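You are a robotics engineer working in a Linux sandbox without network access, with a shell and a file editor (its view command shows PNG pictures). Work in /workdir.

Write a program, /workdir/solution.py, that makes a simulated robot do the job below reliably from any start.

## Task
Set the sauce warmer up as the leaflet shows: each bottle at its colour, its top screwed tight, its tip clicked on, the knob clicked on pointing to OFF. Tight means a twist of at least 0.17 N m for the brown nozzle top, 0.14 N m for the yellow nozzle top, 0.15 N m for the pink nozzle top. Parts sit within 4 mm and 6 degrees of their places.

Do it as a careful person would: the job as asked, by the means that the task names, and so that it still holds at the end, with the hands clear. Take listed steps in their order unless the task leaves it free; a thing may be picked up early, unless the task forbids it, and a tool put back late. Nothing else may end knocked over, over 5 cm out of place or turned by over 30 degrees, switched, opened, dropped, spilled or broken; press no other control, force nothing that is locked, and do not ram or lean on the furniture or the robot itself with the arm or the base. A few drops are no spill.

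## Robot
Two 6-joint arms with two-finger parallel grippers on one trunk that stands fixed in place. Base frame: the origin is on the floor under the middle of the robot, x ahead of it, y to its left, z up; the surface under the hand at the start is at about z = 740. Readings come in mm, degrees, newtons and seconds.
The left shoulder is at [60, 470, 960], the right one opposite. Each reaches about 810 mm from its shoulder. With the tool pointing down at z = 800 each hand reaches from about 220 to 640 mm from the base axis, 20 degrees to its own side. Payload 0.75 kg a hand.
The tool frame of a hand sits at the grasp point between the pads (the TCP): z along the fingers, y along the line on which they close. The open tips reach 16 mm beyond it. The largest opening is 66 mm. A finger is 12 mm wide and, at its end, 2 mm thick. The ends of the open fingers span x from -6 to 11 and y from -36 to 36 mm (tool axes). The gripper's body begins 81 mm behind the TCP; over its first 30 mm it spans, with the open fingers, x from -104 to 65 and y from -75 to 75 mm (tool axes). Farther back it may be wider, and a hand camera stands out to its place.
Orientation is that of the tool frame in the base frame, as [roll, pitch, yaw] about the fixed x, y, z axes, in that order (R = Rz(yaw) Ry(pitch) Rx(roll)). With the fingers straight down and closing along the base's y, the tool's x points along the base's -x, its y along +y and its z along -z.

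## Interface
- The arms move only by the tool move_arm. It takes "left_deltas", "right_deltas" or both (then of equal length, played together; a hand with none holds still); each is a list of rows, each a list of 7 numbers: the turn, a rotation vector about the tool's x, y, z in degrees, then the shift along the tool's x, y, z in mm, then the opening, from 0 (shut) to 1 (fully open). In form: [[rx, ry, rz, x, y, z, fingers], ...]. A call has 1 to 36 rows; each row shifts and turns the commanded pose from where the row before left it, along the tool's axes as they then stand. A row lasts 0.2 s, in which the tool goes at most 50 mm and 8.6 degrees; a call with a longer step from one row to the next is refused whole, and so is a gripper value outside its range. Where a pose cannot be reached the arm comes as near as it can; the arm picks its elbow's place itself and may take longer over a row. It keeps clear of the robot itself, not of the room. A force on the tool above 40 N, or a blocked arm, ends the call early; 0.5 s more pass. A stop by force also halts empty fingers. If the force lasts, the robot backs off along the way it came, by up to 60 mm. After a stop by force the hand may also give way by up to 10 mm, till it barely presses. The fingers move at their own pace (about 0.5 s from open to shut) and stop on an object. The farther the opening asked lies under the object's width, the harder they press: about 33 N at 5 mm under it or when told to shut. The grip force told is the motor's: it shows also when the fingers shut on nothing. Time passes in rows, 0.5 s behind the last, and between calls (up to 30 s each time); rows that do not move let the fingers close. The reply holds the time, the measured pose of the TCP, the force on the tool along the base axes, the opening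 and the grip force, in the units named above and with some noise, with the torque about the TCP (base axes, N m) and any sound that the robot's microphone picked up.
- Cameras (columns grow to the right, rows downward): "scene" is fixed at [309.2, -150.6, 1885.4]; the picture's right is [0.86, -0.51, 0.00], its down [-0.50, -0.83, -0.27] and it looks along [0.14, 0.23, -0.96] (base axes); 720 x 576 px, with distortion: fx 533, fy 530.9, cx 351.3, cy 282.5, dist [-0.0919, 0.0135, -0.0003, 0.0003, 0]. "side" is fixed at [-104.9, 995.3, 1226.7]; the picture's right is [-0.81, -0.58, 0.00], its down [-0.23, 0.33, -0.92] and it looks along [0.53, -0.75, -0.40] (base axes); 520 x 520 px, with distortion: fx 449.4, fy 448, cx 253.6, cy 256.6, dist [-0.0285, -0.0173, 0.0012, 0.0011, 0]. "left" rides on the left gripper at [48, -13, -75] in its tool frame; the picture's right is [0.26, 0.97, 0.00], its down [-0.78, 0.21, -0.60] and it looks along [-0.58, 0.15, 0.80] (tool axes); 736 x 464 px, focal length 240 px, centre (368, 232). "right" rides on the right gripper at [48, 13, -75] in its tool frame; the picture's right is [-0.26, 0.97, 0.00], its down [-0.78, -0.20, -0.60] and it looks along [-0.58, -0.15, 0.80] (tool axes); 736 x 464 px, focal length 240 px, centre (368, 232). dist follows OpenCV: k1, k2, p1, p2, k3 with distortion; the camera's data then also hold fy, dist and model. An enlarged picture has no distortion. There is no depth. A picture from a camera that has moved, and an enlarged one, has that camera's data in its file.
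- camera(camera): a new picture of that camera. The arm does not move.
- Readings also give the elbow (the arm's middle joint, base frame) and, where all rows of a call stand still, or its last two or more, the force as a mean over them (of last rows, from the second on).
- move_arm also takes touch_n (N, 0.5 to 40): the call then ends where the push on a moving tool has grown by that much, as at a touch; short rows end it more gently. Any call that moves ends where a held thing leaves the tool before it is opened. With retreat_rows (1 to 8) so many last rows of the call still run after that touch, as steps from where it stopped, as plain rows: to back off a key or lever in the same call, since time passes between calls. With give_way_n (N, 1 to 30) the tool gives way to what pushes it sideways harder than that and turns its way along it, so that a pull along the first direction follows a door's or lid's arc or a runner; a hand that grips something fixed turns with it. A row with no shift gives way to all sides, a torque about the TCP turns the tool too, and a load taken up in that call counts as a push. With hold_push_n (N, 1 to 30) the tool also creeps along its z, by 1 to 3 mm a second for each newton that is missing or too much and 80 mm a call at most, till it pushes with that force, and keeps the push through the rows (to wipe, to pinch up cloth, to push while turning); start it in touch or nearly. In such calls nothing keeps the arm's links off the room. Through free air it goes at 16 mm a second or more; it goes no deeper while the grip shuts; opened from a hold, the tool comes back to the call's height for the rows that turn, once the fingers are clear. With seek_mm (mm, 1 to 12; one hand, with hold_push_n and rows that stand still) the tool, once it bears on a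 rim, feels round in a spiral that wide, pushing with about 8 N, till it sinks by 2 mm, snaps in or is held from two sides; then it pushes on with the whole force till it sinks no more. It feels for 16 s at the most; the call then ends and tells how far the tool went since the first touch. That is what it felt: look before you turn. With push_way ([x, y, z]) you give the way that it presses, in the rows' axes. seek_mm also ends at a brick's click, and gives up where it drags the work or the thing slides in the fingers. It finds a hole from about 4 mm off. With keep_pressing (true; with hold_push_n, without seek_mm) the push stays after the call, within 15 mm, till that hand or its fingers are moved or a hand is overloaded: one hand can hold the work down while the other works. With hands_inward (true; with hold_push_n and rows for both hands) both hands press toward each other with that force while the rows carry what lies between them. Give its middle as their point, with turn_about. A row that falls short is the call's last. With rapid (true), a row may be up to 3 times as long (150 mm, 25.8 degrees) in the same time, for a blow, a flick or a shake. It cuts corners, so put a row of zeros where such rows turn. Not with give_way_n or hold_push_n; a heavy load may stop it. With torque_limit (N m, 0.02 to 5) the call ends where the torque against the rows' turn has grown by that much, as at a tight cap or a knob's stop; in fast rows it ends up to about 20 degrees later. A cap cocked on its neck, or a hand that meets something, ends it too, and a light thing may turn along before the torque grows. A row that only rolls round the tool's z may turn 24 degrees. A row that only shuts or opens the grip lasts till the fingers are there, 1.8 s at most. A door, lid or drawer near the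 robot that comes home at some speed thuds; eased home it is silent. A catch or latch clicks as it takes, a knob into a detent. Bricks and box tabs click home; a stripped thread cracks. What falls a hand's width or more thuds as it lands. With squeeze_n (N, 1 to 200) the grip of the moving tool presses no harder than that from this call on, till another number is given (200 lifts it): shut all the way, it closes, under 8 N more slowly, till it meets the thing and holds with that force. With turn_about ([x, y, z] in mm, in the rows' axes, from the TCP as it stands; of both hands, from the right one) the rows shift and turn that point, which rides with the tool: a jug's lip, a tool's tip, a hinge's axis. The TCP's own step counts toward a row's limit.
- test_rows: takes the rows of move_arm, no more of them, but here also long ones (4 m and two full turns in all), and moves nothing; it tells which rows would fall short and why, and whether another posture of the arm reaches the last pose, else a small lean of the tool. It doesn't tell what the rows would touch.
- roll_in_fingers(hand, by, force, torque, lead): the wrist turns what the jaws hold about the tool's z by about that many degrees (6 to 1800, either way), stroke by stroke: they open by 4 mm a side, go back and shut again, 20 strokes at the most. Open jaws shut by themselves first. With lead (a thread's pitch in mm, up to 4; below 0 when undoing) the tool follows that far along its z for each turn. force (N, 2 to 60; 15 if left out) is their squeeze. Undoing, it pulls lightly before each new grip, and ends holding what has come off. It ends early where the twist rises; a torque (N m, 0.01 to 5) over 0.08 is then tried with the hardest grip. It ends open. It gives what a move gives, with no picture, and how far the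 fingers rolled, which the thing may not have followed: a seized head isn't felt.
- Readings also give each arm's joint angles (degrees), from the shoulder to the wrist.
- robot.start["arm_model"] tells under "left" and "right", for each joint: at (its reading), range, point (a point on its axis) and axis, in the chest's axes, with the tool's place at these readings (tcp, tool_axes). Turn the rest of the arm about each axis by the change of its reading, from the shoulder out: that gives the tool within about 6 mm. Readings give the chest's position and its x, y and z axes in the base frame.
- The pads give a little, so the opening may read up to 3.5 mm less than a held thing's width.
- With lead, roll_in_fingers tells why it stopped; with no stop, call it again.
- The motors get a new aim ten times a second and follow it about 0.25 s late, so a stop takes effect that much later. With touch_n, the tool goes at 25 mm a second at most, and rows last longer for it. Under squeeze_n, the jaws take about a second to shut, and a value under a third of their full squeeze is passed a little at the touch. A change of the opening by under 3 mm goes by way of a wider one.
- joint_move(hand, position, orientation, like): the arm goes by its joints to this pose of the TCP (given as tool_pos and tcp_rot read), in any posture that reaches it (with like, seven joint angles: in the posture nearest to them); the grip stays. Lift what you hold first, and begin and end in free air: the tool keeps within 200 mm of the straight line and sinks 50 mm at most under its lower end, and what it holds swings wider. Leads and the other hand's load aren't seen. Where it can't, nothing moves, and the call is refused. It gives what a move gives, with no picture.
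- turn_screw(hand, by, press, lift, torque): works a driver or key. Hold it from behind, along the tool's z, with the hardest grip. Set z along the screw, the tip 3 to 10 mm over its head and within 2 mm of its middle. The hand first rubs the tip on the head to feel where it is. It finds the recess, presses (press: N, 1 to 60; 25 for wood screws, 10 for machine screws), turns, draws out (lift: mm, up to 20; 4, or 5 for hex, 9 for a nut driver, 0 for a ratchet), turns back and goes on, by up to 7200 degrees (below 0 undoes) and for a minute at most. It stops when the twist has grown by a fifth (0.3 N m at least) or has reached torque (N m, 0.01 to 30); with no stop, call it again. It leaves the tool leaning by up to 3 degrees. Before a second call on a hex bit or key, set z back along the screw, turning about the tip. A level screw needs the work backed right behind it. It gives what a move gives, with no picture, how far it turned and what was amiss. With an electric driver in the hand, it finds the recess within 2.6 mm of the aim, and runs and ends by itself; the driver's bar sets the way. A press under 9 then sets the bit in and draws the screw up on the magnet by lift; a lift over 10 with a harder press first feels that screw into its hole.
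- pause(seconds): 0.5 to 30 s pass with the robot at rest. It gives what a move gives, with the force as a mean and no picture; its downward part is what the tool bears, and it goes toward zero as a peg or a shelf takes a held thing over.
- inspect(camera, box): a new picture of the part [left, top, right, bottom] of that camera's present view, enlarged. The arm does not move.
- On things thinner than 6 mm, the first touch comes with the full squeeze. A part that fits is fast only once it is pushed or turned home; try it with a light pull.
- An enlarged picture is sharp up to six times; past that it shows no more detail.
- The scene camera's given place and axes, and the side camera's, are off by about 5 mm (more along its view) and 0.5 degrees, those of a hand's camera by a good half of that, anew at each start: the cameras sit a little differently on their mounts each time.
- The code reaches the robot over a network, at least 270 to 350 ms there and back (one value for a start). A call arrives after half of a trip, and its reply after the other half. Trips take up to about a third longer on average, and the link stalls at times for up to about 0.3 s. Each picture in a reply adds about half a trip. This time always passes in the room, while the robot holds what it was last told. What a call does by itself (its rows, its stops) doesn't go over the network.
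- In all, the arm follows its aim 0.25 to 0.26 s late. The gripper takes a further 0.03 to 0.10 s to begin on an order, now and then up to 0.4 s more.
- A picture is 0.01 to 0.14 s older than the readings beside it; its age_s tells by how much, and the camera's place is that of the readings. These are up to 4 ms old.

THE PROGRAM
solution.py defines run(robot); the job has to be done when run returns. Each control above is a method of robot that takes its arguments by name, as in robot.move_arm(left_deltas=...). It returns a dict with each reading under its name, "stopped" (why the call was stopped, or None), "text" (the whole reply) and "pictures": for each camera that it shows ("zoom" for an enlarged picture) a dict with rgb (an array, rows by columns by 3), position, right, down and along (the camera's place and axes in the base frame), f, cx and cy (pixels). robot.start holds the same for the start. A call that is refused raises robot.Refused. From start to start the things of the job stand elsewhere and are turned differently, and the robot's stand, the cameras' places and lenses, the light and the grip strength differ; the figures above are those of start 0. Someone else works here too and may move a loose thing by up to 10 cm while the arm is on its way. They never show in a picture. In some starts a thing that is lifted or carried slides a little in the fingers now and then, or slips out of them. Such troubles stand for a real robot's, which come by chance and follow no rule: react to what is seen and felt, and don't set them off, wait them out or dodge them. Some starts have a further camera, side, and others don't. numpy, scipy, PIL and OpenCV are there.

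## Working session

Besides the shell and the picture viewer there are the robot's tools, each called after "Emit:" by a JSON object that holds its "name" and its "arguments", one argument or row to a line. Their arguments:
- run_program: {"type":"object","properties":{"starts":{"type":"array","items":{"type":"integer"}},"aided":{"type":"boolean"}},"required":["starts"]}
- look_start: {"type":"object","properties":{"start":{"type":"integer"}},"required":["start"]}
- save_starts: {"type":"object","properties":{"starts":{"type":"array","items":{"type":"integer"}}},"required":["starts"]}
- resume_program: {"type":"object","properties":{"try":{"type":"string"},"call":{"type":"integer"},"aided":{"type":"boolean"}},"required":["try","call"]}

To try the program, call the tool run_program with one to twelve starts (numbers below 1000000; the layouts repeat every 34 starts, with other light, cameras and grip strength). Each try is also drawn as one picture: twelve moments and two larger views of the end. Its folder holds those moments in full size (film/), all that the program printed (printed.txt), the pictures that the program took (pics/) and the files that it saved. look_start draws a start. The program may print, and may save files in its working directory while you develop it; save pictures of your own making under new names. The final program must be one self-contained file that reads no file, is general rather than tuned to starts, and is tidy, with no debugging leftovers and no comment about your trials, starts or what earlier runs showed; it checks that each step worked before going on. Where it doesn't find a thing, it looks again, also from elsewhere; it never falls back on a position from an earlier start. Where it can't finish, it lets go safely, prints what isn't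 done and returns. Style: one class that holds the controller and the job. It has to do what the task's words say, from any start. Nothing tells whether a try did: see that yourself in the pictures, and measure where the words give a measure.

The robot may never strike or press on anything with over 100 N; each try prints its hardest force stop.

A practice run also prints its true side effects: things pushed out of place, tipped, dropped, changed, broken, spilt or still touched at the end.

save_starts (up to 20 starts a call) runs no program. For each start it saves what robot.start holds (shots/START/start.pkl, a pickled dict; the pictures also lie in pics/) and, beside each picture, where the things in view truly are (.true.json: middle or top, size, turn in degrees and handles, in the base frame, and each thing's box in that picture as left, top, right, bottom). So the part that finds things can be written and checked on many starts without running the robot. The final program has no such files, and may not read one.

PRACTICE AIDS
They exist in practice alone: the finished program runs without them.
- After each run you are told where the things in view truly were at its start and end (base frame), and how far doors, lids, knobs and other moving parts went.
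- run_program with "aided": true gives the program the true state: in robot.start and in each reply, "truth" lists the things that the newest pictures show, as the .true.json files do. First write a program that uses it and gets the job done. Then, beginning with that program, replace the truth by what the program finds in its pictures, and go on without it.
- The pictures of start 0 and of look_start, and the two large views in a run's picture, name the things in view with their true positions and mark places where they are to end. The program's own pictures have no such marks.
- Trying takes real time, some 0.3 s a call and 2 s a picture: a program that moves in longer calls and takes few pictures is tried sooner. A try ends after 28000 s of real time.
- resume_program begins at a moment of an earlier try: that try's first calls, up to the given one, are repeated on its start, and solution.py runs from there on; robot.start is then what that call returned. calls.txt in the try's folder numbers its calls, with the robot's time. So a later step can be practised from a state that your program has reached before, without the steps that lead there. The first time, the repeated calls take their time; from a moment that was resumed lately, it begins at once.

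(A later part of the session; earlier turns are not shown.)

```bash
cd /workdir; cat src/e_ctrl.py
```

```text
from d_see import *  #DEV


# ----------------------------------------------------------------------------------------------
# The controller and the job
# ----------------------------------------------------------------------------------------------
MOST_EXTRA = np.radians([0.4, 1.5, 1.2, 0.6, 0.8, 0.6])
YIELD = np.radians([0.4, 0.4, 0.3, 3.4, 1.4, 0]) / 1000      # a joint's give under 1 N mm
STAND_FRONT, STAND_TOP, WALL = 180.0, 835.0, 850.0
TABLE_AREA, TABLE_MARGIN = ((225, 800), (-560, 800)), 45.0
PARK = {"left": pose([270, 520, 1090], tool_down(0)), "right": pose([270, -470, 1090], tool_down(0))}
TUCKED = pose([225, -190, 1110], tool_down(55 * DEG))
PARTS = (["pan", "plate"] + [f"{colour} {kind}" for kind in ("bottle", "top", "tip")
                             for colour in COLOURS] + ["knob"])
LOOK_GAP = {"pan": 22, "plate": 25, "bottle": 20, "top": 70, "tip": 45, "knob": 50}
TRIALS = [rot_z(k * 137.5 * DEG)[:, 0] * 1.1 * math.sqrt(k) for k in range(6)]
SPIRAL = np.array([rot_z(k * 45 * DEG)[:, 0] * (1 + k / 8) for k in range(64)]).reshape(4, 16, 3)
LONG_STROKE, SHORT_STROKE = np.linspace(-140, 140, 36) * DEG, np.linspace(-20, 20, 11) * DEG
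LEANS = [0 * UP] + [rot_z(k * 60 * DEG)[:, 0] * 11 * DEG for k in range(6)]
LEANING, OFF_CENTRE = 6.0, 2.5                               # how far off its place a top is then
STROKE_OPENING = 52.0
CRAMPED = 50.0                                               # the cost of a pose with hardly any room
SMALL = 40.0                                                 # the radius of a ball round a small part
SURE = 0.5                                                   # the share of edges met in a sure fit

# The pan's way into the well: turns (degrees) that dip one corner, and shifts toward that corner.
CORNER_FIRST = np.array([(9, 3.5, 0, -7, -7, 5), (9, 3.5, 0, -7, -7, -8), (9, 3.5, 0, 6, -7, -9),
                         (9, 0, 0, 1.5, -7, -12), (9, 0, 0, 0, 8, -11), (0, 0, 0, -1, 7, -15),
                         (0, 0, 0, -1, 2, -18)])


class SauceWarmerJob:
    """Finds the parts, corrects the arms' readings by what the cameras see, and assembles."""

    def __init__(self, robot):
        self.robot = robot
        self.reading = robot.start
        self.white = {camera: white_of(p) for camera, p in robot.start["pictures"].items()}
        self.offsets = {hand: np.zeros(6) for hand in HANDS}        # true less read joint angles
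        self.mounts = {camera: np.zeros(6) for camera in HANDS + ("scene",)}
        self.aim = {hand: None for hand in HANDS}                   # the commanded pose, if known
        self.ways = {hand: np.zeros(6) for hand in HANDS}           # how each joint last turned
        self.extra = {hand: np.zeros((2, 6)) for hand in HANDS}     # lag learnt, back and forth
        self.jaws = {hand: FULL_OPENING for hand in HANDS}          # the opening asked for
        self.where = {}                                             # part: its pose
        self.held = {}                                              # hand: (part, pose in the tool)
        self.fallen = {}                                            # part astray: its last pose
        self.heard = ""                                             # the sounds since last cleared
        self.table = None                                           # corners of its usable top
        self.holes = {}                                             # colour: its hole, from -1 to 1
        self.missed = []                                            # (part, place where it wasn't)
        self.fitted = []                                            # parts in the warmer
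        self.turned = {}                                            # top not yet tight: its turn
        self.home = None                                            # the warmer's place, while aside
        self.retrying = False

    # ------------------------------------------------------------------ readings and plain moves
    def joints(self, hand):
        """The arm's true joint angles."""
        read = np.radians(self.reading[hand + "_joint angles"])[[0, 1, 3, 4, 5, 6]]
        read *= [-1, 1, 1, -1, 1, -1] if hand == "left" else 1
        J = jacobian(hand, read)[:3]
        miss = self.reading[hand + "_tool_pos"] - forward(hand, read)[:3, 3]
        return read + J.T @ np.linalg.solve(J @ J.T + 1e3 * np.eye(3), miss) + self.offsets[hand]

    def tool(self, hand):
        return forward(hand, self.joints(hand))

    def carried(self, hand):
        """The pose of the part in the hand."""
        return self.tool(hand) @ self.held[hand][1]

    def opening(self, hand):
        return self.reading[hand + "_opening"]

    def command(self, hand, q, push=0.0, aside=0.0):
        """The pose to command for true joint angles and a downward push (N), with a share of it
        across the arm too: the joints sag, trail by their friction and give under the load."""
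        _, axes, points = forward(hand, q, True)
        out = np.linalg.norm((points[3] - points[0])[:2])
        sag = np.radians([0, -0.003 * out, -0.25, 0, 0, 0])
        friction = np.radians([0.1, 0.2 + 0.0018 * out, 0.35, 0.1, 0.18, 0.18])
        ways, (back, forth) = self.ways[hand], self.extra[hand]
        lag = sag + ways * friction + ((1 - ways) * back + (1 + ways) * forth) / 2
        loads = push * (aside * axes[1] - UP) @ jacobian(hand, q)[:3]
        return forward(hand, q - self.offsets[hand] + lag + YIELD * loads)

    def relax(self, hand):
        """Commands the pose that holds the arm where it is, which ends any push."""
        self.ways[hand][:] = 0
        aim = self.command(hand, self.joints(hand))
        angles = Rotation.from_matrix(aim[:3, :3]).as_euler("xyz", degrees=True)
        try:
            self.reading = self.robot.joint_move(hand=hand, position=aim[:3, 3].tolist(),
                                                 orientation=angles.tolist(),
                                                 like=self.reading[hand + "_joint angles"])
            self.aim[hand] = aim
        except self.robot.Refused as refusal:  #DEV
            self.trace("   NOTE relax refused", refusal)  #DEV
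#KEEP        except self.robot.Refused:
            if self.aim[hand] is None:
                self.aim[hand] = forward(hand, self.joints(hand) - self.offsets[hand])

    def lose(self, hand):
        """Notes that the held part has slipped out of the fingers, and where."""
        name, grip = self.held.pop(hand)
        self.aim[hand] = None
        if name in self.fitted + ["housing"]:
            self.where[name] = self.tool(hand) @ grip
        else:
            self.fallen[name] = self.tool(hand) @ grip
        self.trace("LOST", name, self.tool(hand) @ grip)  #DEV
        raise RuntimeError(f"the {name} slipped out of the {hand} hand")

    def send(self, hand, steps, **options):
        """Plays steps (a turn in degrees and a shift, in the tool's axes); tells why it stopped."""
        rows = [[float(v) for v in step] + [self.jaws[hand] / FULL_OPENING] for step in steps]
        for first in range(0, len(rows), 36):
            self.reading = self.robot.move_arm(**{hand + "_deltas": rows[first:first + 36]}, **options)
            self.heard += " ".join(line for line in self.reading["text"].splitlines()
                                   if line.startswith("heard"))
            self.noted(hand)  #DEV
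            if self.reading["stopped"]:
                break
        if "left the tool" in (self.reading["stopped"] or "") and hand in self.held:
            self.lose(hand)
        if self.reading["stopped"] or "out of reach" in self.reading["text"]:
            self.aim[hand] = None
        elif self.aim[hand] is not None:
            for row in rows:
                self.aim[hand] = self.aim[hand] @ pose(row[3:6], rot(np.radians(row[:3])))
        return self.reading["stopped"]

    def follow(self, hand, path, rest=2, learn=0.0, push=0.0, aside=0.0, since=None, **options):
        """Moves through joint angles, a row each, from the present ones or those of `since`;
        `learn` takes that share of the miss to heart."""
        if self.aim[hand] is None:
            self.relax(hand)
        before, aim, steps = self.joints(hand) if since is None else since, self.aim[hand], []
        for q, force in zip(path, np.broadcast_to(push, len(path))):
            turning = np.clip(np.abs(q - before) / (0.04 * DEG) - 0.5, 0, 1)
            self.ways[hand] += (np.sign(q - before) - self.ways[hand]) * turning
            step = inv(aim) @ self.command(hand, q, force, aside)
            turn, shift = rotvec(step[:3, :3]), step[:3, 3]
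            count = int(max(np.linalg.norm(turn) / (8.5 * DEG), np.linalg.norm(shift) / 49)) + 1
            steps += [np.r_[turn / DEG, rot(-turn * k / count) @ shift] / count for k in range(count)]
            before, aim = q, aim @ step
        stopped = self.send(hand, steps + [np.zeros(6)] * rest, **options)
        if self.aim[hand] is not None:
            shares = np.clip(1 + np.outer((-1, 1), self.ways[hand]), 0, 1)
            self.extra[hand] = np.clip(self.extra[hand] + learn * shares * (before - self.joints(hand)),
                                       -MOST_EXTRA, MOST_EXTRA)
        return stopped

    def set_jaws(self, hand, opening, **options):
        self.jaws[hand] = min(opening, FULL_OPENING)
        self.send(hand, np.zeros((3, 6)), **options)

    @staticmethod
    def straight(hand, start, goal, count):
        """Joint angles along the straight line between two poses (None where out of reach)."""
        turn = rotvec(start[:3, :3].T @ goal[:3, :3])
        return [inverse(hand, pose(start[:3, 3] + s * (goal[:3, 3] - start[:3, 3]),
                                   start[:3, :3] @ rot(s * turn)))
                for s in np.arange(1, count + 1) / count]

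    def glide(self, hand, goal, pace=12.0, **options):
        """Moves the tool straight to a pose, `pace` mm a row."""
        start = self.tool(hand)
        step = inv(start) @ goal
        length = max(np.linalg.norm(step[:3, 3]), 150 * np.linalg.norm(rotvec(step[:3, :3])))
        path = self.straight(hand, start, goal, int(length / pace) + 1)
        stopped = self.follow(hand, [q for q in path if q is not None], **options)
        if stopped:
            raise RuntimeError(f"the {hand} arm was {stopped}")

    def settle(self, hand, goal, within=0.7, height=2.0, tries=5):
        """Corrects the tool's pose until it reads right, leaving small errors to the light joints.
        After so many tries it grows less particular."""
        for slack in [1] * tries + [1.4, 1.7, 2, 2.5, 3, 4]:
            q = self.joints(hand)
            now = forward(hand, q)
            miss = np.r_[goal[:3, 3] - now[:3, 3], rotvec(goal[:3, :3] @ now[:3, :3].T)]
            self.trace("settle", miss[:3], miss[3:] / DEG)  #DEV
            level_right = max(abs(miss[2]) / height, np.linalg.norm(miss[3:]) / DEG / (0.6 + within / 2)) < slack
            if level_right and np.linalg.norm(miss[:2]) < within * slack:
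                return
            weights = np.r_[3, 3, 0.6, [2 / DEG] * 3]
            moving = [0, 3, 4, 5] if level_right and np.linalg.norm(miss[:2]) < 2.5 else list(range(6))
            J = jacobian(hand, q)[:, moving] * weights[:, None]
            q[moving] += np.linalg.solve(J.T @ J + np.eye(len(moving)) * (0.3 / DEG) ** 2,
                                         J.T @ (miss * weights))
            if self.follow(hand, [q], learn=0.7 / slack):
                return

    # ------------------------------------------------------------------ clear paths
    def reach(self, hand, T, bend=28.0):
        """Joint angles for a pose that lies well within the arm's range, else None."""
        q = inverse(hand, T)
        if q is None or q[2] - UPPER_BEND < bend * DEG or q[4] < 14 * DEG:
            return None
        read = q - self.offsets[hand]
        return q if np.all((read > JOINT_LOW) & (read < JOINT_HIGH)) else None

    def arm_balls(self, hand, q, opening, load=None):
        """Balls round the arm, the hand and its load (a part and its pose in the tool)."""
        T, _, points = forward(hand, q, True)
        balls = hand_balls(opening)
        if load:
            body = shape_of(load[0])
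            skin = apply(load[1], np.vstack([body.corners[::2], body.edges[::4, :3]]))
            balls = np.vstack([balls, np.c_[skin, np.ones(len(skin))]])
        forearm = points[2] + np.outer(np.linspace(0, 0.9, 7), points[3] - points[2])
        return np.vstack([np.c_[apply(T, balls[:, :3]), balls[:, 3]], np.c_[forearm, np.full(7, 34)]])

    def clearance(self, balls, ignore=(), where=None):
        """The least gap between balls and the things round them, the table's top aside."""
        points, radii = balls[:, :3], balls[:, 3]
        gap = np.min(np.minimum(np.maximum(points[:, 0] - STAND_FRONT, points[:, 2] - STAND_TOP),
                                WALL - points[:, 0]) - radii)
        for name, T in (where or self.where).items():
            if name not in ignore:
                body = shape_of(name)
                local = (points - T[:3, 3]) @ T[:3, :3]
                near = np.linalg.norm(local - body.middle, axis=1) - radii - body.bound < min(gap, 60)
                if near.any():
                    gap = min(gap, np.min(distance(body, local[near]) - radii[near]))
        return min(gap, 60.0)

    def raised(self, hand, T, height):
        """The pose lifted to a height, and drawn in toward the shoulder as far as that needs."""
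        inward = unit((SHOULDER[hand] - T[:3, 3]) * [1, 1, 0])
        for pull in range(0, 300, 10):
            lifted = shifted(T, UP * max(height - T[2, 3], 0) + inward * pull)
            if height <= T[2, 3] or self.reach(hand, lifted, 20) is not None:
                return lifted
        return T

    def route(self, hand, goal):
        """Joint angles up, across and down to the goal, no higher than it takes to keep clear."""
        if inverse(hand, goal) is None:
            raise RuntimeError(f"the {hand} arm doesn't reach so far")
        start = self.tool(hand)
        opening = max(self.jaws[hand], self.opening(hand))

        def gap_at(q):
            balls = self.arm_balls(hand, q, opening, self.held.get(hand))
            return min(self.clearance(balls), np.min(balls[:, 2] - balls[:, 3]) - TABLE + 12)

        ends = [(T[:3, 3], gap_at(q)) for T, q in ((start, self.joints(hand)),
                                                   (goal, inverse(hand, goal)))]
        best = (-np.inf, None)
        for height in np.arange(min(start[2, 3], goal[2, 3]), 1200, 30):
            first, last = self.raised(hand, start, height), self.raised(hand, goal, height)
            up, down = (self.straight(hand, a, b, int(np.linalg.norm((a - b)[:3, 3]) / 15) + 1)
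                        for a, b in ((start, first), (last, goal)))
            if any(q is None for q in up + down):
                continue
            across = inverse(hand, last) - up[-1]
            count = int(np.max(np.abs(across) * [600, 600, 400, 200, 200, 120]) / 15) + 1
            path = up + [up[-1] + across * k / count for k in range(1, count + 1)] + down
            worst = 0.0
            for q in path:
                at = forward(hand, q)[:3, 3]
                wanted = min([25.0] + [min(gap, 8) - 1 + 0.3 * np.linalg.norm((at - end)[:2])
                                       for end, gap in ends])
                worst = min(worst, gap_at(q) - wanted)
                if worst <= best[0]:
                    break
            best = max(best, (worst, path), key=lambda pair: pair[0])
            if worst >= 0:
                break
        if best[0] < -15:
            raise RuntimeError(f"the {hand} arm has no clear way")
        return np.array([self.joints(hand)] + best[1])

    def travel(self, hand, goal, pace=42.0):
        """Takes the tool to a pose by a clear route, starting and stopping gently."""
        other = HANDS[hand == "left"]
        if goal is not PARK[hand] and np.linalg.norm((self.tool(other) - PARK[other])[:3, 3]) > 60:
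            self.travel(other, PARK[other])
        path = self.route(hand, goal)
        poses = [forward(hand, q) for q in path]
        rows = np.cumsum([0] + [max(np.linalg.norm((a - b)[:3, 3]) / pace, 1e-6,
                                    np.linalg.norm(rotvec(a[:3, :3].T @ b[:3, :3])) / (8.2 * DEG))
                                for a, b in zip(poses, poses[1:])])
        count = math.ceil(rows[-1]) + 3
        speeds = np.minimum(1, np.minimum(np.arange(1, count + 1) / 3, np.arange(count, 0, -1) / 4) ** 1.3)
        times = np.cumsum(speeds) / speeds.sum() * rows[-1]
        stopped = self.follow(hand, np.array([np.interp(times, rows, angles) for angles in path.T]).T)
        if stopped:
            raise RuntimeError(f"the {hand} arm was {stopped}")
```

```bash
cd /workdir; cat src/f_look.py
```

```text
from e_ctrl import *  #DEV
class SauceWarmerJob(SauceWarmerJob):  #DEV

    # ------------------------------------------------------------------ looking
    def look(self, camera, around=None):
        """A new view; `around` (points in the base frame) asks for an enlarged one of them."""
        if around is None:
            picture = self.robot.camera(camera=camera)["pictures"][camera]
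        else:
            whole = make_view(self.robot.start["pictures"][camera], 1)
            whole.camera, whole.read = camera, self.joints(camera) - self.offsets[camera]
            size = np.array(whole.image.shape[1::-1])
            pixels = np.clip(project(whole, apply(inv(self.eye(whole)), around)), 0, size)
            half = size / 2 * np.clip(np.max((np.ptp(pixels, axis=0) + 24) / size), 1 / 5, 0.95)
            middle = np.clip((pixels.min(0) + pixels.max(0)) / 2, half, size - half)
            box = [int(v) for v in np.r_[middle - half, middle + half]]
            picture = self.robot.inspect(camera=camera, box=box)["pictures"]["zoom"]
        view = make_view(picture, self.white[camera])
        view.camera, view.read = camera, None
        if camera in HANDS:
            view.read = inverse(camera, view.told @ inv(MOUNT[camera]))
            view.fingers = fingers_shape(self.opening(camera))
            view.free = free_mask(view, self.own_fingers(view))
        else:
            view.free = free_mask(view, [(shape_of(name), inv(self.eye(view)) @ self.tool(hand) @ grip, 0)
                                         for hand, (name, grip) in self.held.items()])
            balls = np.vstack([self.arm_balls(hand, self.joints(hand), FULL_OPENING) for hand in HANDS])
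            for middle, radius in zip(apply(inv(view.told), balls[:, :3]), balls[:, 3] + 12):
                if middle[2] > radius:
                    cv2.circle(view.free, project(view, middle).astype(int).tolist(),
                               int(radius * view.f / middle[2]), 0, -1)
        return view

    def mount(self, camera):
        return nudged(MOUNT[camera], self.mounts[camera], np.zeros(3))

    def eye(self, view):
        """Where the camera truly was."""
        if view.camera in HANDS:
            return forward(view.camera, view.read + self.offsets[view.camera]) @ self.mount(view.camera)
        return nudged(view.told, self.mounts[view.camera], np.zeros(3))

    def own_fingers(self, view):
        return [(view.fingers, inv(self.mount(view.camera)), 1.5)] if view.camera in HANDS else []

    def blockers(self, view, name):
        """All that may hide a part in this view, in the camera's frame."""
        back = inv(self.eye(view))
        found = self.own_fingers(view)
        found += [(shape_of(other), back @ T, -0.5 if other in self.fitted + ["housing"] else 1.5)
                  for other, T in self.where.items() if other != name]
        if self.held.get(view.camera, (name,))[0] != name:
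            other, grip = self.held[view.camera]
            found.append((shape_of(other), inv(self.mount(view.camera)) @ grip, 1.5))
        return found

    def rate_poses(self, name, views, poses, step, exact):
        """How well the part, at each of the poses, fits all the views together. Exact rating is for
        poses that lie close together."""
        body = shape_of(name)
        total, weights = np.zeros(len(poses)), np.zeros(len(poses))
        middles = placed_at(poses, body.middle[None])[:, 0]
        for view in views:
            back, blockers = inv(self.eye(view)), self.blockers(view, name)
            ahead = apply(back, middles)
            inside = np.abs(project(view, ahead) / view.image.shape[1::-1] - 0.5).max(1) < 0.6
            if not exact and body.bound < SMALL:
                inside[inside] = in_sight(ahead[inside], blockers)
            inside = np.flatnonzero(inside | (exact and inside.any()))
            for first in range(0, len(inside), 8000):
                some = inside[first:first + 8000]
                seen = np.float32(back) @ poses[some]
                if body.profile.size and not exact:
                    to_eye = -np.einsum("nij,ni->nj", seen[:, :3, :3], seen[:, :3, 3])
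                    seen = seen @ spins(np.arctan2(to_eye[:, 1], to_eye[:, 0]))
                score, shown = rate(view, name, seen, step, blockers if exact else None)
                total[some] += score * shown ** 2
                weights[some] += shown ** 2
        return total / (weights + 0.15 + 0.04 * len(views))

    def search(self, name, views, area=TABLE_AREA):
        """The likeliest pose of a part that stands on the table within an area, and its score."""
        body = shape_of(name)
        step = float(np.clip(body.radius / 3.5, 4, 12 if body.radius > 150 else 10))
        turn = 1.3 * step / body.radius
        yaws = [0.0] if body.profile.size else np.arange(0, body.period, turn)
        if name == "leaflet":
            yaws = np.arange(-120 * DEG, -60 * DEG, turn)
        places = np.stack(np.meshgrid(*(np.arange(*span, step) for span in area), yaws), -1).reshape(-1, 3)
        for other, T in self.where.items():
            if other != name and other not in self.fitted:
                feet = apply(inv(T), level(places, TABLE))
                span = np.abs(shape_of(other).corners).max(0) * (0.8 if shape_of(other).profile.size else 1)
                places = places[np.any(np.abs(feet) > span, axis=1)]
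        misses = np.zeros(len(places))
        for other, place in self.missed:
            misses += (other == name) & (np.linalg.norm(places[:, :2] - place[:2], axis=1) < 2.5 * step)
        places = places[misses < 2]
        scores = self.rate_poses(name, views, upright(places), step, False)
        near = np.linspace(-1, 1, 7)
        yaws = np.arange(-15, 16) * 12 * DEG if name == "knob" else near * turn if body.period else [0.0]
        best = (0.0, None)
        for _ in range(6):
            place = places[scores.argmax()]
            same = np.linalg.norm(places[:, :2] - place[:2], axis=1) < 3 * step
            scores[same & (np.abs(wrap(places[:, 2] - place[2], body.period or 1)) < 3 * turn)] = -1
            close = upright(place + grid(near * step, near * step, yaws))
            rated = self.rate_poses(name, views, close, step / 2.5, True)
            if rated.max() > best[0]:
                best = (float(rated.max()), close[rated.argmax()].astype(float))
        for view in views:
            view.layers.clear()
        self.trace("search", name, round(best[0], 2), best[1])  #DEV
        return best

    def search_fallen(self, name, views, area, last):
        """The likeliest pose, and its score, of a part that may lie any way up on the table or on
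        other things, most likely near its last pose."""
        body, rng, count = shape_of(name), np.random.default_rng(len(self.missed)), 40000
        step = float(np.clip(body.radius / 3.5, 4, 10))
        spread = step * np.diag([1 / body.bound] * 2 + [bool(body.period) / body.radius] + [1] * 3)
        heights = relief({other: T for other, T in self.where.items() if other != name})
        strewn = rng.normal(size=(count, 3)) * (35, 35, math.pi if body.profile.size else 0.25)
        places = np.vstack([strewn + np.r_[apply(last, body.middle)[:2], yaw_of(last)],
                            rng.uniform(*np.transpose([*area, (0, 2 * math.pi)]), (count, 3))])
        alike = [other for other in PARTS if kind_of(other) == kind_of(name) and other not in self.fitted]
        seats = [self.seat(other) for other in alike if holder_of(other) in self.fitted + ["housing"]]
        starts = []
        for tilt in LYING[kind_of(name)]:
            poses = tumbled(name, places, tilt * DEG, rng)
            for size in (1.2, 0.7, 0):
                poses[:, 2, 3] += buried(heights, body, poses)
                scores = self.rate_poses(name, views, poses, step, False)
                if size:
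                    poses = np.vstack(poses[np.argsort(-scores)[:300], None]
                                      @ scattered(body, np.eye(4), size * spread, 101))
            ends = placed_at(poses, body.middle + np.array([0 * UP, body.bound / 2 * UP]))
            for _ in range(8):
                starts.append(poses[scores.argmax()])
                scores[np.abs(ends - ends[scores.argmax()]).max((1, 2)) < 1.5 * step] = -1
        best = (0.0, None)
        for T in seats + starts:
            for size in (0.8, 0.5, 0.3, 0.15):
                close = scattered(body, T, size * spread, 401)
                rated = self.rate_poses(name, views, close, max(size, 0.4) * step, True)
                T = close[rated.argmax()]
            depth = buried(cv2.erode(heights, np.ones((11, 11))), body, T[None])[0]
            depth = min(buried(cv2.dilate(heights, np.ones((11, 11))), body, T[None])[0], max(depth, 0))
            seated = any(np.abs(T - seat)[:3, 3].max() < 6 for seat in seats)
            score = rated.max() - (0 if seated else 0.01 * max(abs(depth) - 4, 0))
            self.candidate(score, rated.max(), depth, T)  #DEV
            best = max(best, (score, T), key=lambda pair: pair[0])
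        self.trace("search fallen", name, round(best[0], 2), best[1])  #DEV
        return best

    # ------------------------------------------------------------------ survey and calibration
    def calibrate(self, sightings, fingers):
        """Finds the joints' offsets, the cameras' mounts and the parts' places that agree best with
        the sightings (view, part, its fit) and with where each hand's camera sees its fingers."""
        names = sorted({name for _, name, _ in sightings})
        places = {name: self.where[name] for name in names}
        noise = np.diag(np.r_[[0.15 * DEG] * 3, [0.5] * 3] ** 2)

        def root(information):
            values, vectors = np.linalg.eigh(np.linalg.solve(np.eye(6) + information @ noise, information))
            return (vectors * np.sqrt(np.maximum(values, 0))).T

        roots = [root(fit.information) for _, _, fit in sightings]
        finger_roots = {hand: 3 * root(fit.information) for hand, fit in fingers.items()}
        offset = np.radians([1.2, 0.6, 0.8, 3, 1.5, 3])
        mount = np.r_[[0.2 * DEG] * 3, [2.5] * 3]
        scale = np.r_[offset, offset, mount, mount, [0.4 * DEG] * 3, 4, 4, 8,
                      np.tile([0.3, 30, 30], len(names))]

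        def misfit(fit, expected, about):
            D = inv(fit.pose) @ expected
            return np.r_[(D[[2, 0, 1], [1, 2, 0]] - D[[1, 2, 0], [2, 0, 1]]) / 2, apply(D, about) - about]

        def residuals(x):
            values = x * scale
            self.offsets = dict(zip(HANDS, values[:12].reshape(2, 6)))
            self.mounts = dict(zip(HANDS + ("scene",), values[12:30].reshape(3, 6)))
            for name, (yaw, dx, dy) in zip(names, values[30:].reshape(-1, 3)):
                turn = rot_z(yaw if shape_of(name).period else 0)
                self.where[name] = places[name] @ pose([dx, dy, 0], turn)
            backs = {id(view): view for view, _, _ in sightings}
            backs = {key: inv(self.eye(view)) for key, view in backs.items()}
            misses = [R @ misfit(fit, backs[id(view)] @ self.where[name], shape_of(name).middle)
                      for R, (view, name, fit) in zip(roots, sightings)]
            misses += [finger_roots[hand] @ misfit(fit, inv(self.mount(hand)), fit.about)
                       for hand, fit in fingers.items()]
            misses = np.array(misses)
            sizes = np.sum(misses ** 2, axis=1, keepdims=True) / 9 + 1e-9
            return np.r_[(misses * np.sqrt(np.log1p(sizes) / sizes)).ravel(), x]

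        start = np.concatenate(list(self.offsets.values()) + list(self.mounts.values())
                               + [np.zeros(3 * len(names))]) / scale
        result = least_squares(residuals, start, method="lm", max_nfev=25 * len(start), ftol=1e-4)
        residuals(result.x)
        self.trace("calibrate", len(sightings), round(result.cost, 1), *[np.degrees(v) for v in self.offsets.values()], *[v[3:] for v in self.mounts.values()])  #DEV

    def fit_fingers(self, views):
        """Where the open fingers stand in a hand's camera: they alone stay sharp in the mean picture."""
        view = SimpleNamespace(**{**vars(views[0]), "image": sum(v.image for v in views) / len(views)})
        nominal, shifts = inv(MOUNT[view.camera]), grid(*[range(-9, 10, 3)] * 2, (-6, 0, 6))
        fits = [fit_edges(view, view.fingers, nominal @ pose(shift), np.diag([0.25 * DEG] * 3 + [4] * 3),
                          6, prior=nominal) for shift in shifts]
        fit = max(fits, key=lambda f: f.support)
        fit.about = view.fingers.middle
        back = nominal @ inv(fit.pose)
        self.mounts[view.camera] = np.r_[rotvec(back[:3, :3]), back[:3, 3]]
        self.trace("fingers", view.camera, fit.support, back[:3, 3])  #DEV
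        return fit

    def first_sighting(self, view, housing):
        """Finds the housing in the view of a hand whose true turn isn't known yet."""
        tool = forward(view.camera, view.read)
        poses = turns(grid(*[np.arange(-9, 9.1, 1.2) * DEG] * 2, np.arange(-9, 10, 1.5) * DEG))
        poses[len(poses) // 2] = np.eye(4)
        poses = inv(self.mount(view.camera)) @ poses @ (inv(tool) @ housing)
        score, shown = rate(view, "housing", poses, 7, self.own_fingers(view))
        fits = [fit_edges(view, SHAPES["housing"], poses[k], np.diag([0.05] * 3 + [15] * 3), 7,
                          self.own_fingers(view)) for k in np.argsort(-score * shown ** 0.3)[:16:2]]
        return max(fits, key=lambda f: f.support)

    def sightings(self, views, names, reach):
        found = []
        for view, name in itertools.product(views, names):
            T = inv(self.eye(view)) @ self.where[name]
            if T[2, 3] > 50 and shape_of(name).radius * view.f > 7 * np.linalg.norm(T[:3, 3]):
                fit = fit_edges(view, shape_of(name), T, np.diag([0.3 * DEG] * 3 + [1] * 3) * reach,
                                reach, self.blockers(view, name))
                if fit.support > 0.5 and fit.share > 0.5:
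                    found.append((view, name, fit))
        return found

    def vantage(self, hand, point, distance_from, swing=0.0, lowest=0.0, short=0.0):
        """A clear pose from which the hand's camera sees a point, as nearly from above as may be;
        the tool points `short` of it."""
        heading = math.atan2(*(point - SHOULDER[hand])[1::-1])
        point = point - short * rot_z(heading + swing)[:, 0]
        for back, tilt in itertools.product(distance_from + np.arange(0, 400, 50), range(0, 56, 8)):
            R = tool_down(heading + swing, tilt * DEG, heading)
            T = pose(point - back * R[:, 2], R)
            q = self.reach(hand, T, 35)
            if (q is not None and T[2, 3] > lowest
                    and self.clearance(self.arm_balls(hand, q, FULL_OPENING, self.held.get(hand))) > 25):
                return T
        raise RuntimeError(f"the {hand} hand finds no place to look from")

    def tour(self, hand, shift=(0, 0, 0)):
        """Views of the hand's half of the table."""
        side = 1 if hand == "left" else -1
        views = []
        for x, y, z, heading, tilt in ((330, 20, 1030, -25, 0), (400, 0, 1060, -5, 24),
                                       (490, 130, 1070, -75, 14), (430, 250, 1070, 0, 26),
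                                       (480, 340, 1050, 50, 4), (340, 290, 1030, 0, 0)):
            y += 70 + (110 if hand == "left" and y > 200 else 0)
            self.travel(hand, pose(np.array([x, side * y, z]) + shift,
                                   tool_down(side * heading * DEG, tilt * DEG)))
            views.append(self.look(hand))
        return views

    def read_labels(self, views):
        """Gives each colour the hole behind its label."""
        tones = np.zeros((3, 3))
        for view, hole in itertools.product(views, (-1, 0, 1)):
            label = grid(-35 + HOLE_PITCH * hole + np.arange(-30, 31, 4), (-57, -53, -49), (83.7,))
            pixels = project(view, apply(inv(self.eye(view)) @ self.where["housing"], label))[None]
            tones[hole + 1] += [np.mean(colour_map(sample(view.image, pixels), colour)
                                        * sample(view.free, pixels)) for colour in COLOURS]
        order = max(itertools.permutations(range(3)), key=lambda holes: tones[holes, range(3)].sum())
        self.holes = {colour: hole - 1 for colour, hole in zip(COLOURS, order)}
        self.trace("labels", tones, self.holes)  #DEV

    def find_table(self, views):
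        """The least and greatest x and y between which the table is known to be: as far as things
        stand on it, and toward the robot as far as its surface looks the same."""
        feet = np.vstack([apply(T, shape_of(name).corners) for name, T in self.where.items()])[:, :2]
        low, high = feet.min(0), feet.max(0)
        xs = np.arange(low[0], low[0] - 150, -3)
        points = grid(xs, np.linspace(low[1], high[1], 90), (TABLE,)).reshape(len(xs), -1, 3)
        alike, seen = np.zeros((2, len(xs)))
        for view in views:
            pixels = project(view, apply(inv(self.eye(view)), points))
            shade, shown = sample(view.image, pixels).mean(2), sample(view.free, pixels)
            alike += np.sum(shown * shown[0] * (np.abs(shade - shade[0]) < 0.25 * shade[0]), axis=1)
            seen += np.sum(shown * shown[0], axis=1)
        self.trace("table", low, high, xs[np.cumprod(alike > 0.6 * seen) > 0].min(initial=low[0]))  #DEV
        low[0] = np.min(xs[np.cumprod(alike > 0.6 * seen) > 0] + TABLE_MARGIN, initial=low[0])
        return low, high

    def sight_warmer(self, clues, toured):
        """Has both hands look at where the clues (views) show the housing. Gives their sightings of
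        it, in those views and the first of their tours, if they do see it there."""
        self.where = {}
        housing = self.search("housing", clues)[1]
        if housing is None:
            return []
        self.where["housing"], close = housing, []
        for hand in HANDS[::-1]:
            close += [view for view in toured if view.camera == hand][:2]
            for swing, back in ((-30, 230), (25, 260)):
                self.travel(hand, self.vantage(hand, apply(housing, [0, 0, 84]), back, swing * DEG, 1020))
                close.append(self.look(hand))
        both_ways = [(T, [self.first_sighting(view, T) for view in close])
                     for T in (housing, housing @ pose(rotation=rot_z(math.pi)))]
        for _, fits in both_ways: self.trace("first", np.array([f.support for f in fits]), np.array([f.share for f in fits]))  #DEV
        self.where["housing"], fits = max(both_ways, key=lambda way: sum(f.support for f in way[1]))
        best = np.reshape([fit.support for fit in fits], (2, 4)).max(1).repeat(4)
        return [(view, "housing", fit) for view, fit, most in zip(close, fits, best)
                if best.min() > 0.5 and fit.support > 0.72 * most and fit.share > 0.4]

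    def survey(self):
        """Finds all parts, and with them the errors of the arms' readings and the cameras' mounts."""
        fingers, overviews, views = {}, [], []
        for hand in HANDS:
            own = self.tour(hand)
            fingers[hand] = self.fit_fingers(own)
            for view in own:
                view.free = free_mask(view, self.own_fingers(view))
            views += own
        for aside in (PARK["right"], TUCKED):
            self.travel("right", aside)
            overviews.append(self.look("scene"))
        close = self.sight_warmer(overviews, views) or self.sight_warmer(overviews + views, views)
        if not close:
            raise RuntimeError("the warmer is nowhere to be seen")
        overview = max(overviews, key=lambda view: view.free.sum())
        views += [overview] + [view for view, _, _ in close if all(view is not v for v in views)]
        self.calibrate(close + self.sightings([overview], ["housing"], 8), fingers)
        large = ["leaflet", "plate", "pan"] + [f"{colour} bottle" for colour in COLOURS[::-1]]
        middling = [f"{colour} top" for colour in COLOURS[::-1]] + ["knob"]
        for names, reach in ((large, 7), (middling, 4), ([f"{c} tip" for c in COLOURS[::-1]], 0)):
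            for name in names:
                score, T = self.search(name, views)
                if score > 0.25:
                    self.where[name] = T
            if reach:
                self.calibrate(self.sightings(views, list(self.where), reach), fingers)
        self.table = self.find_table(views)
        self.read_labels(views)
        if getattr(self, "log", None) is not None: self.views = views  #DEV
```

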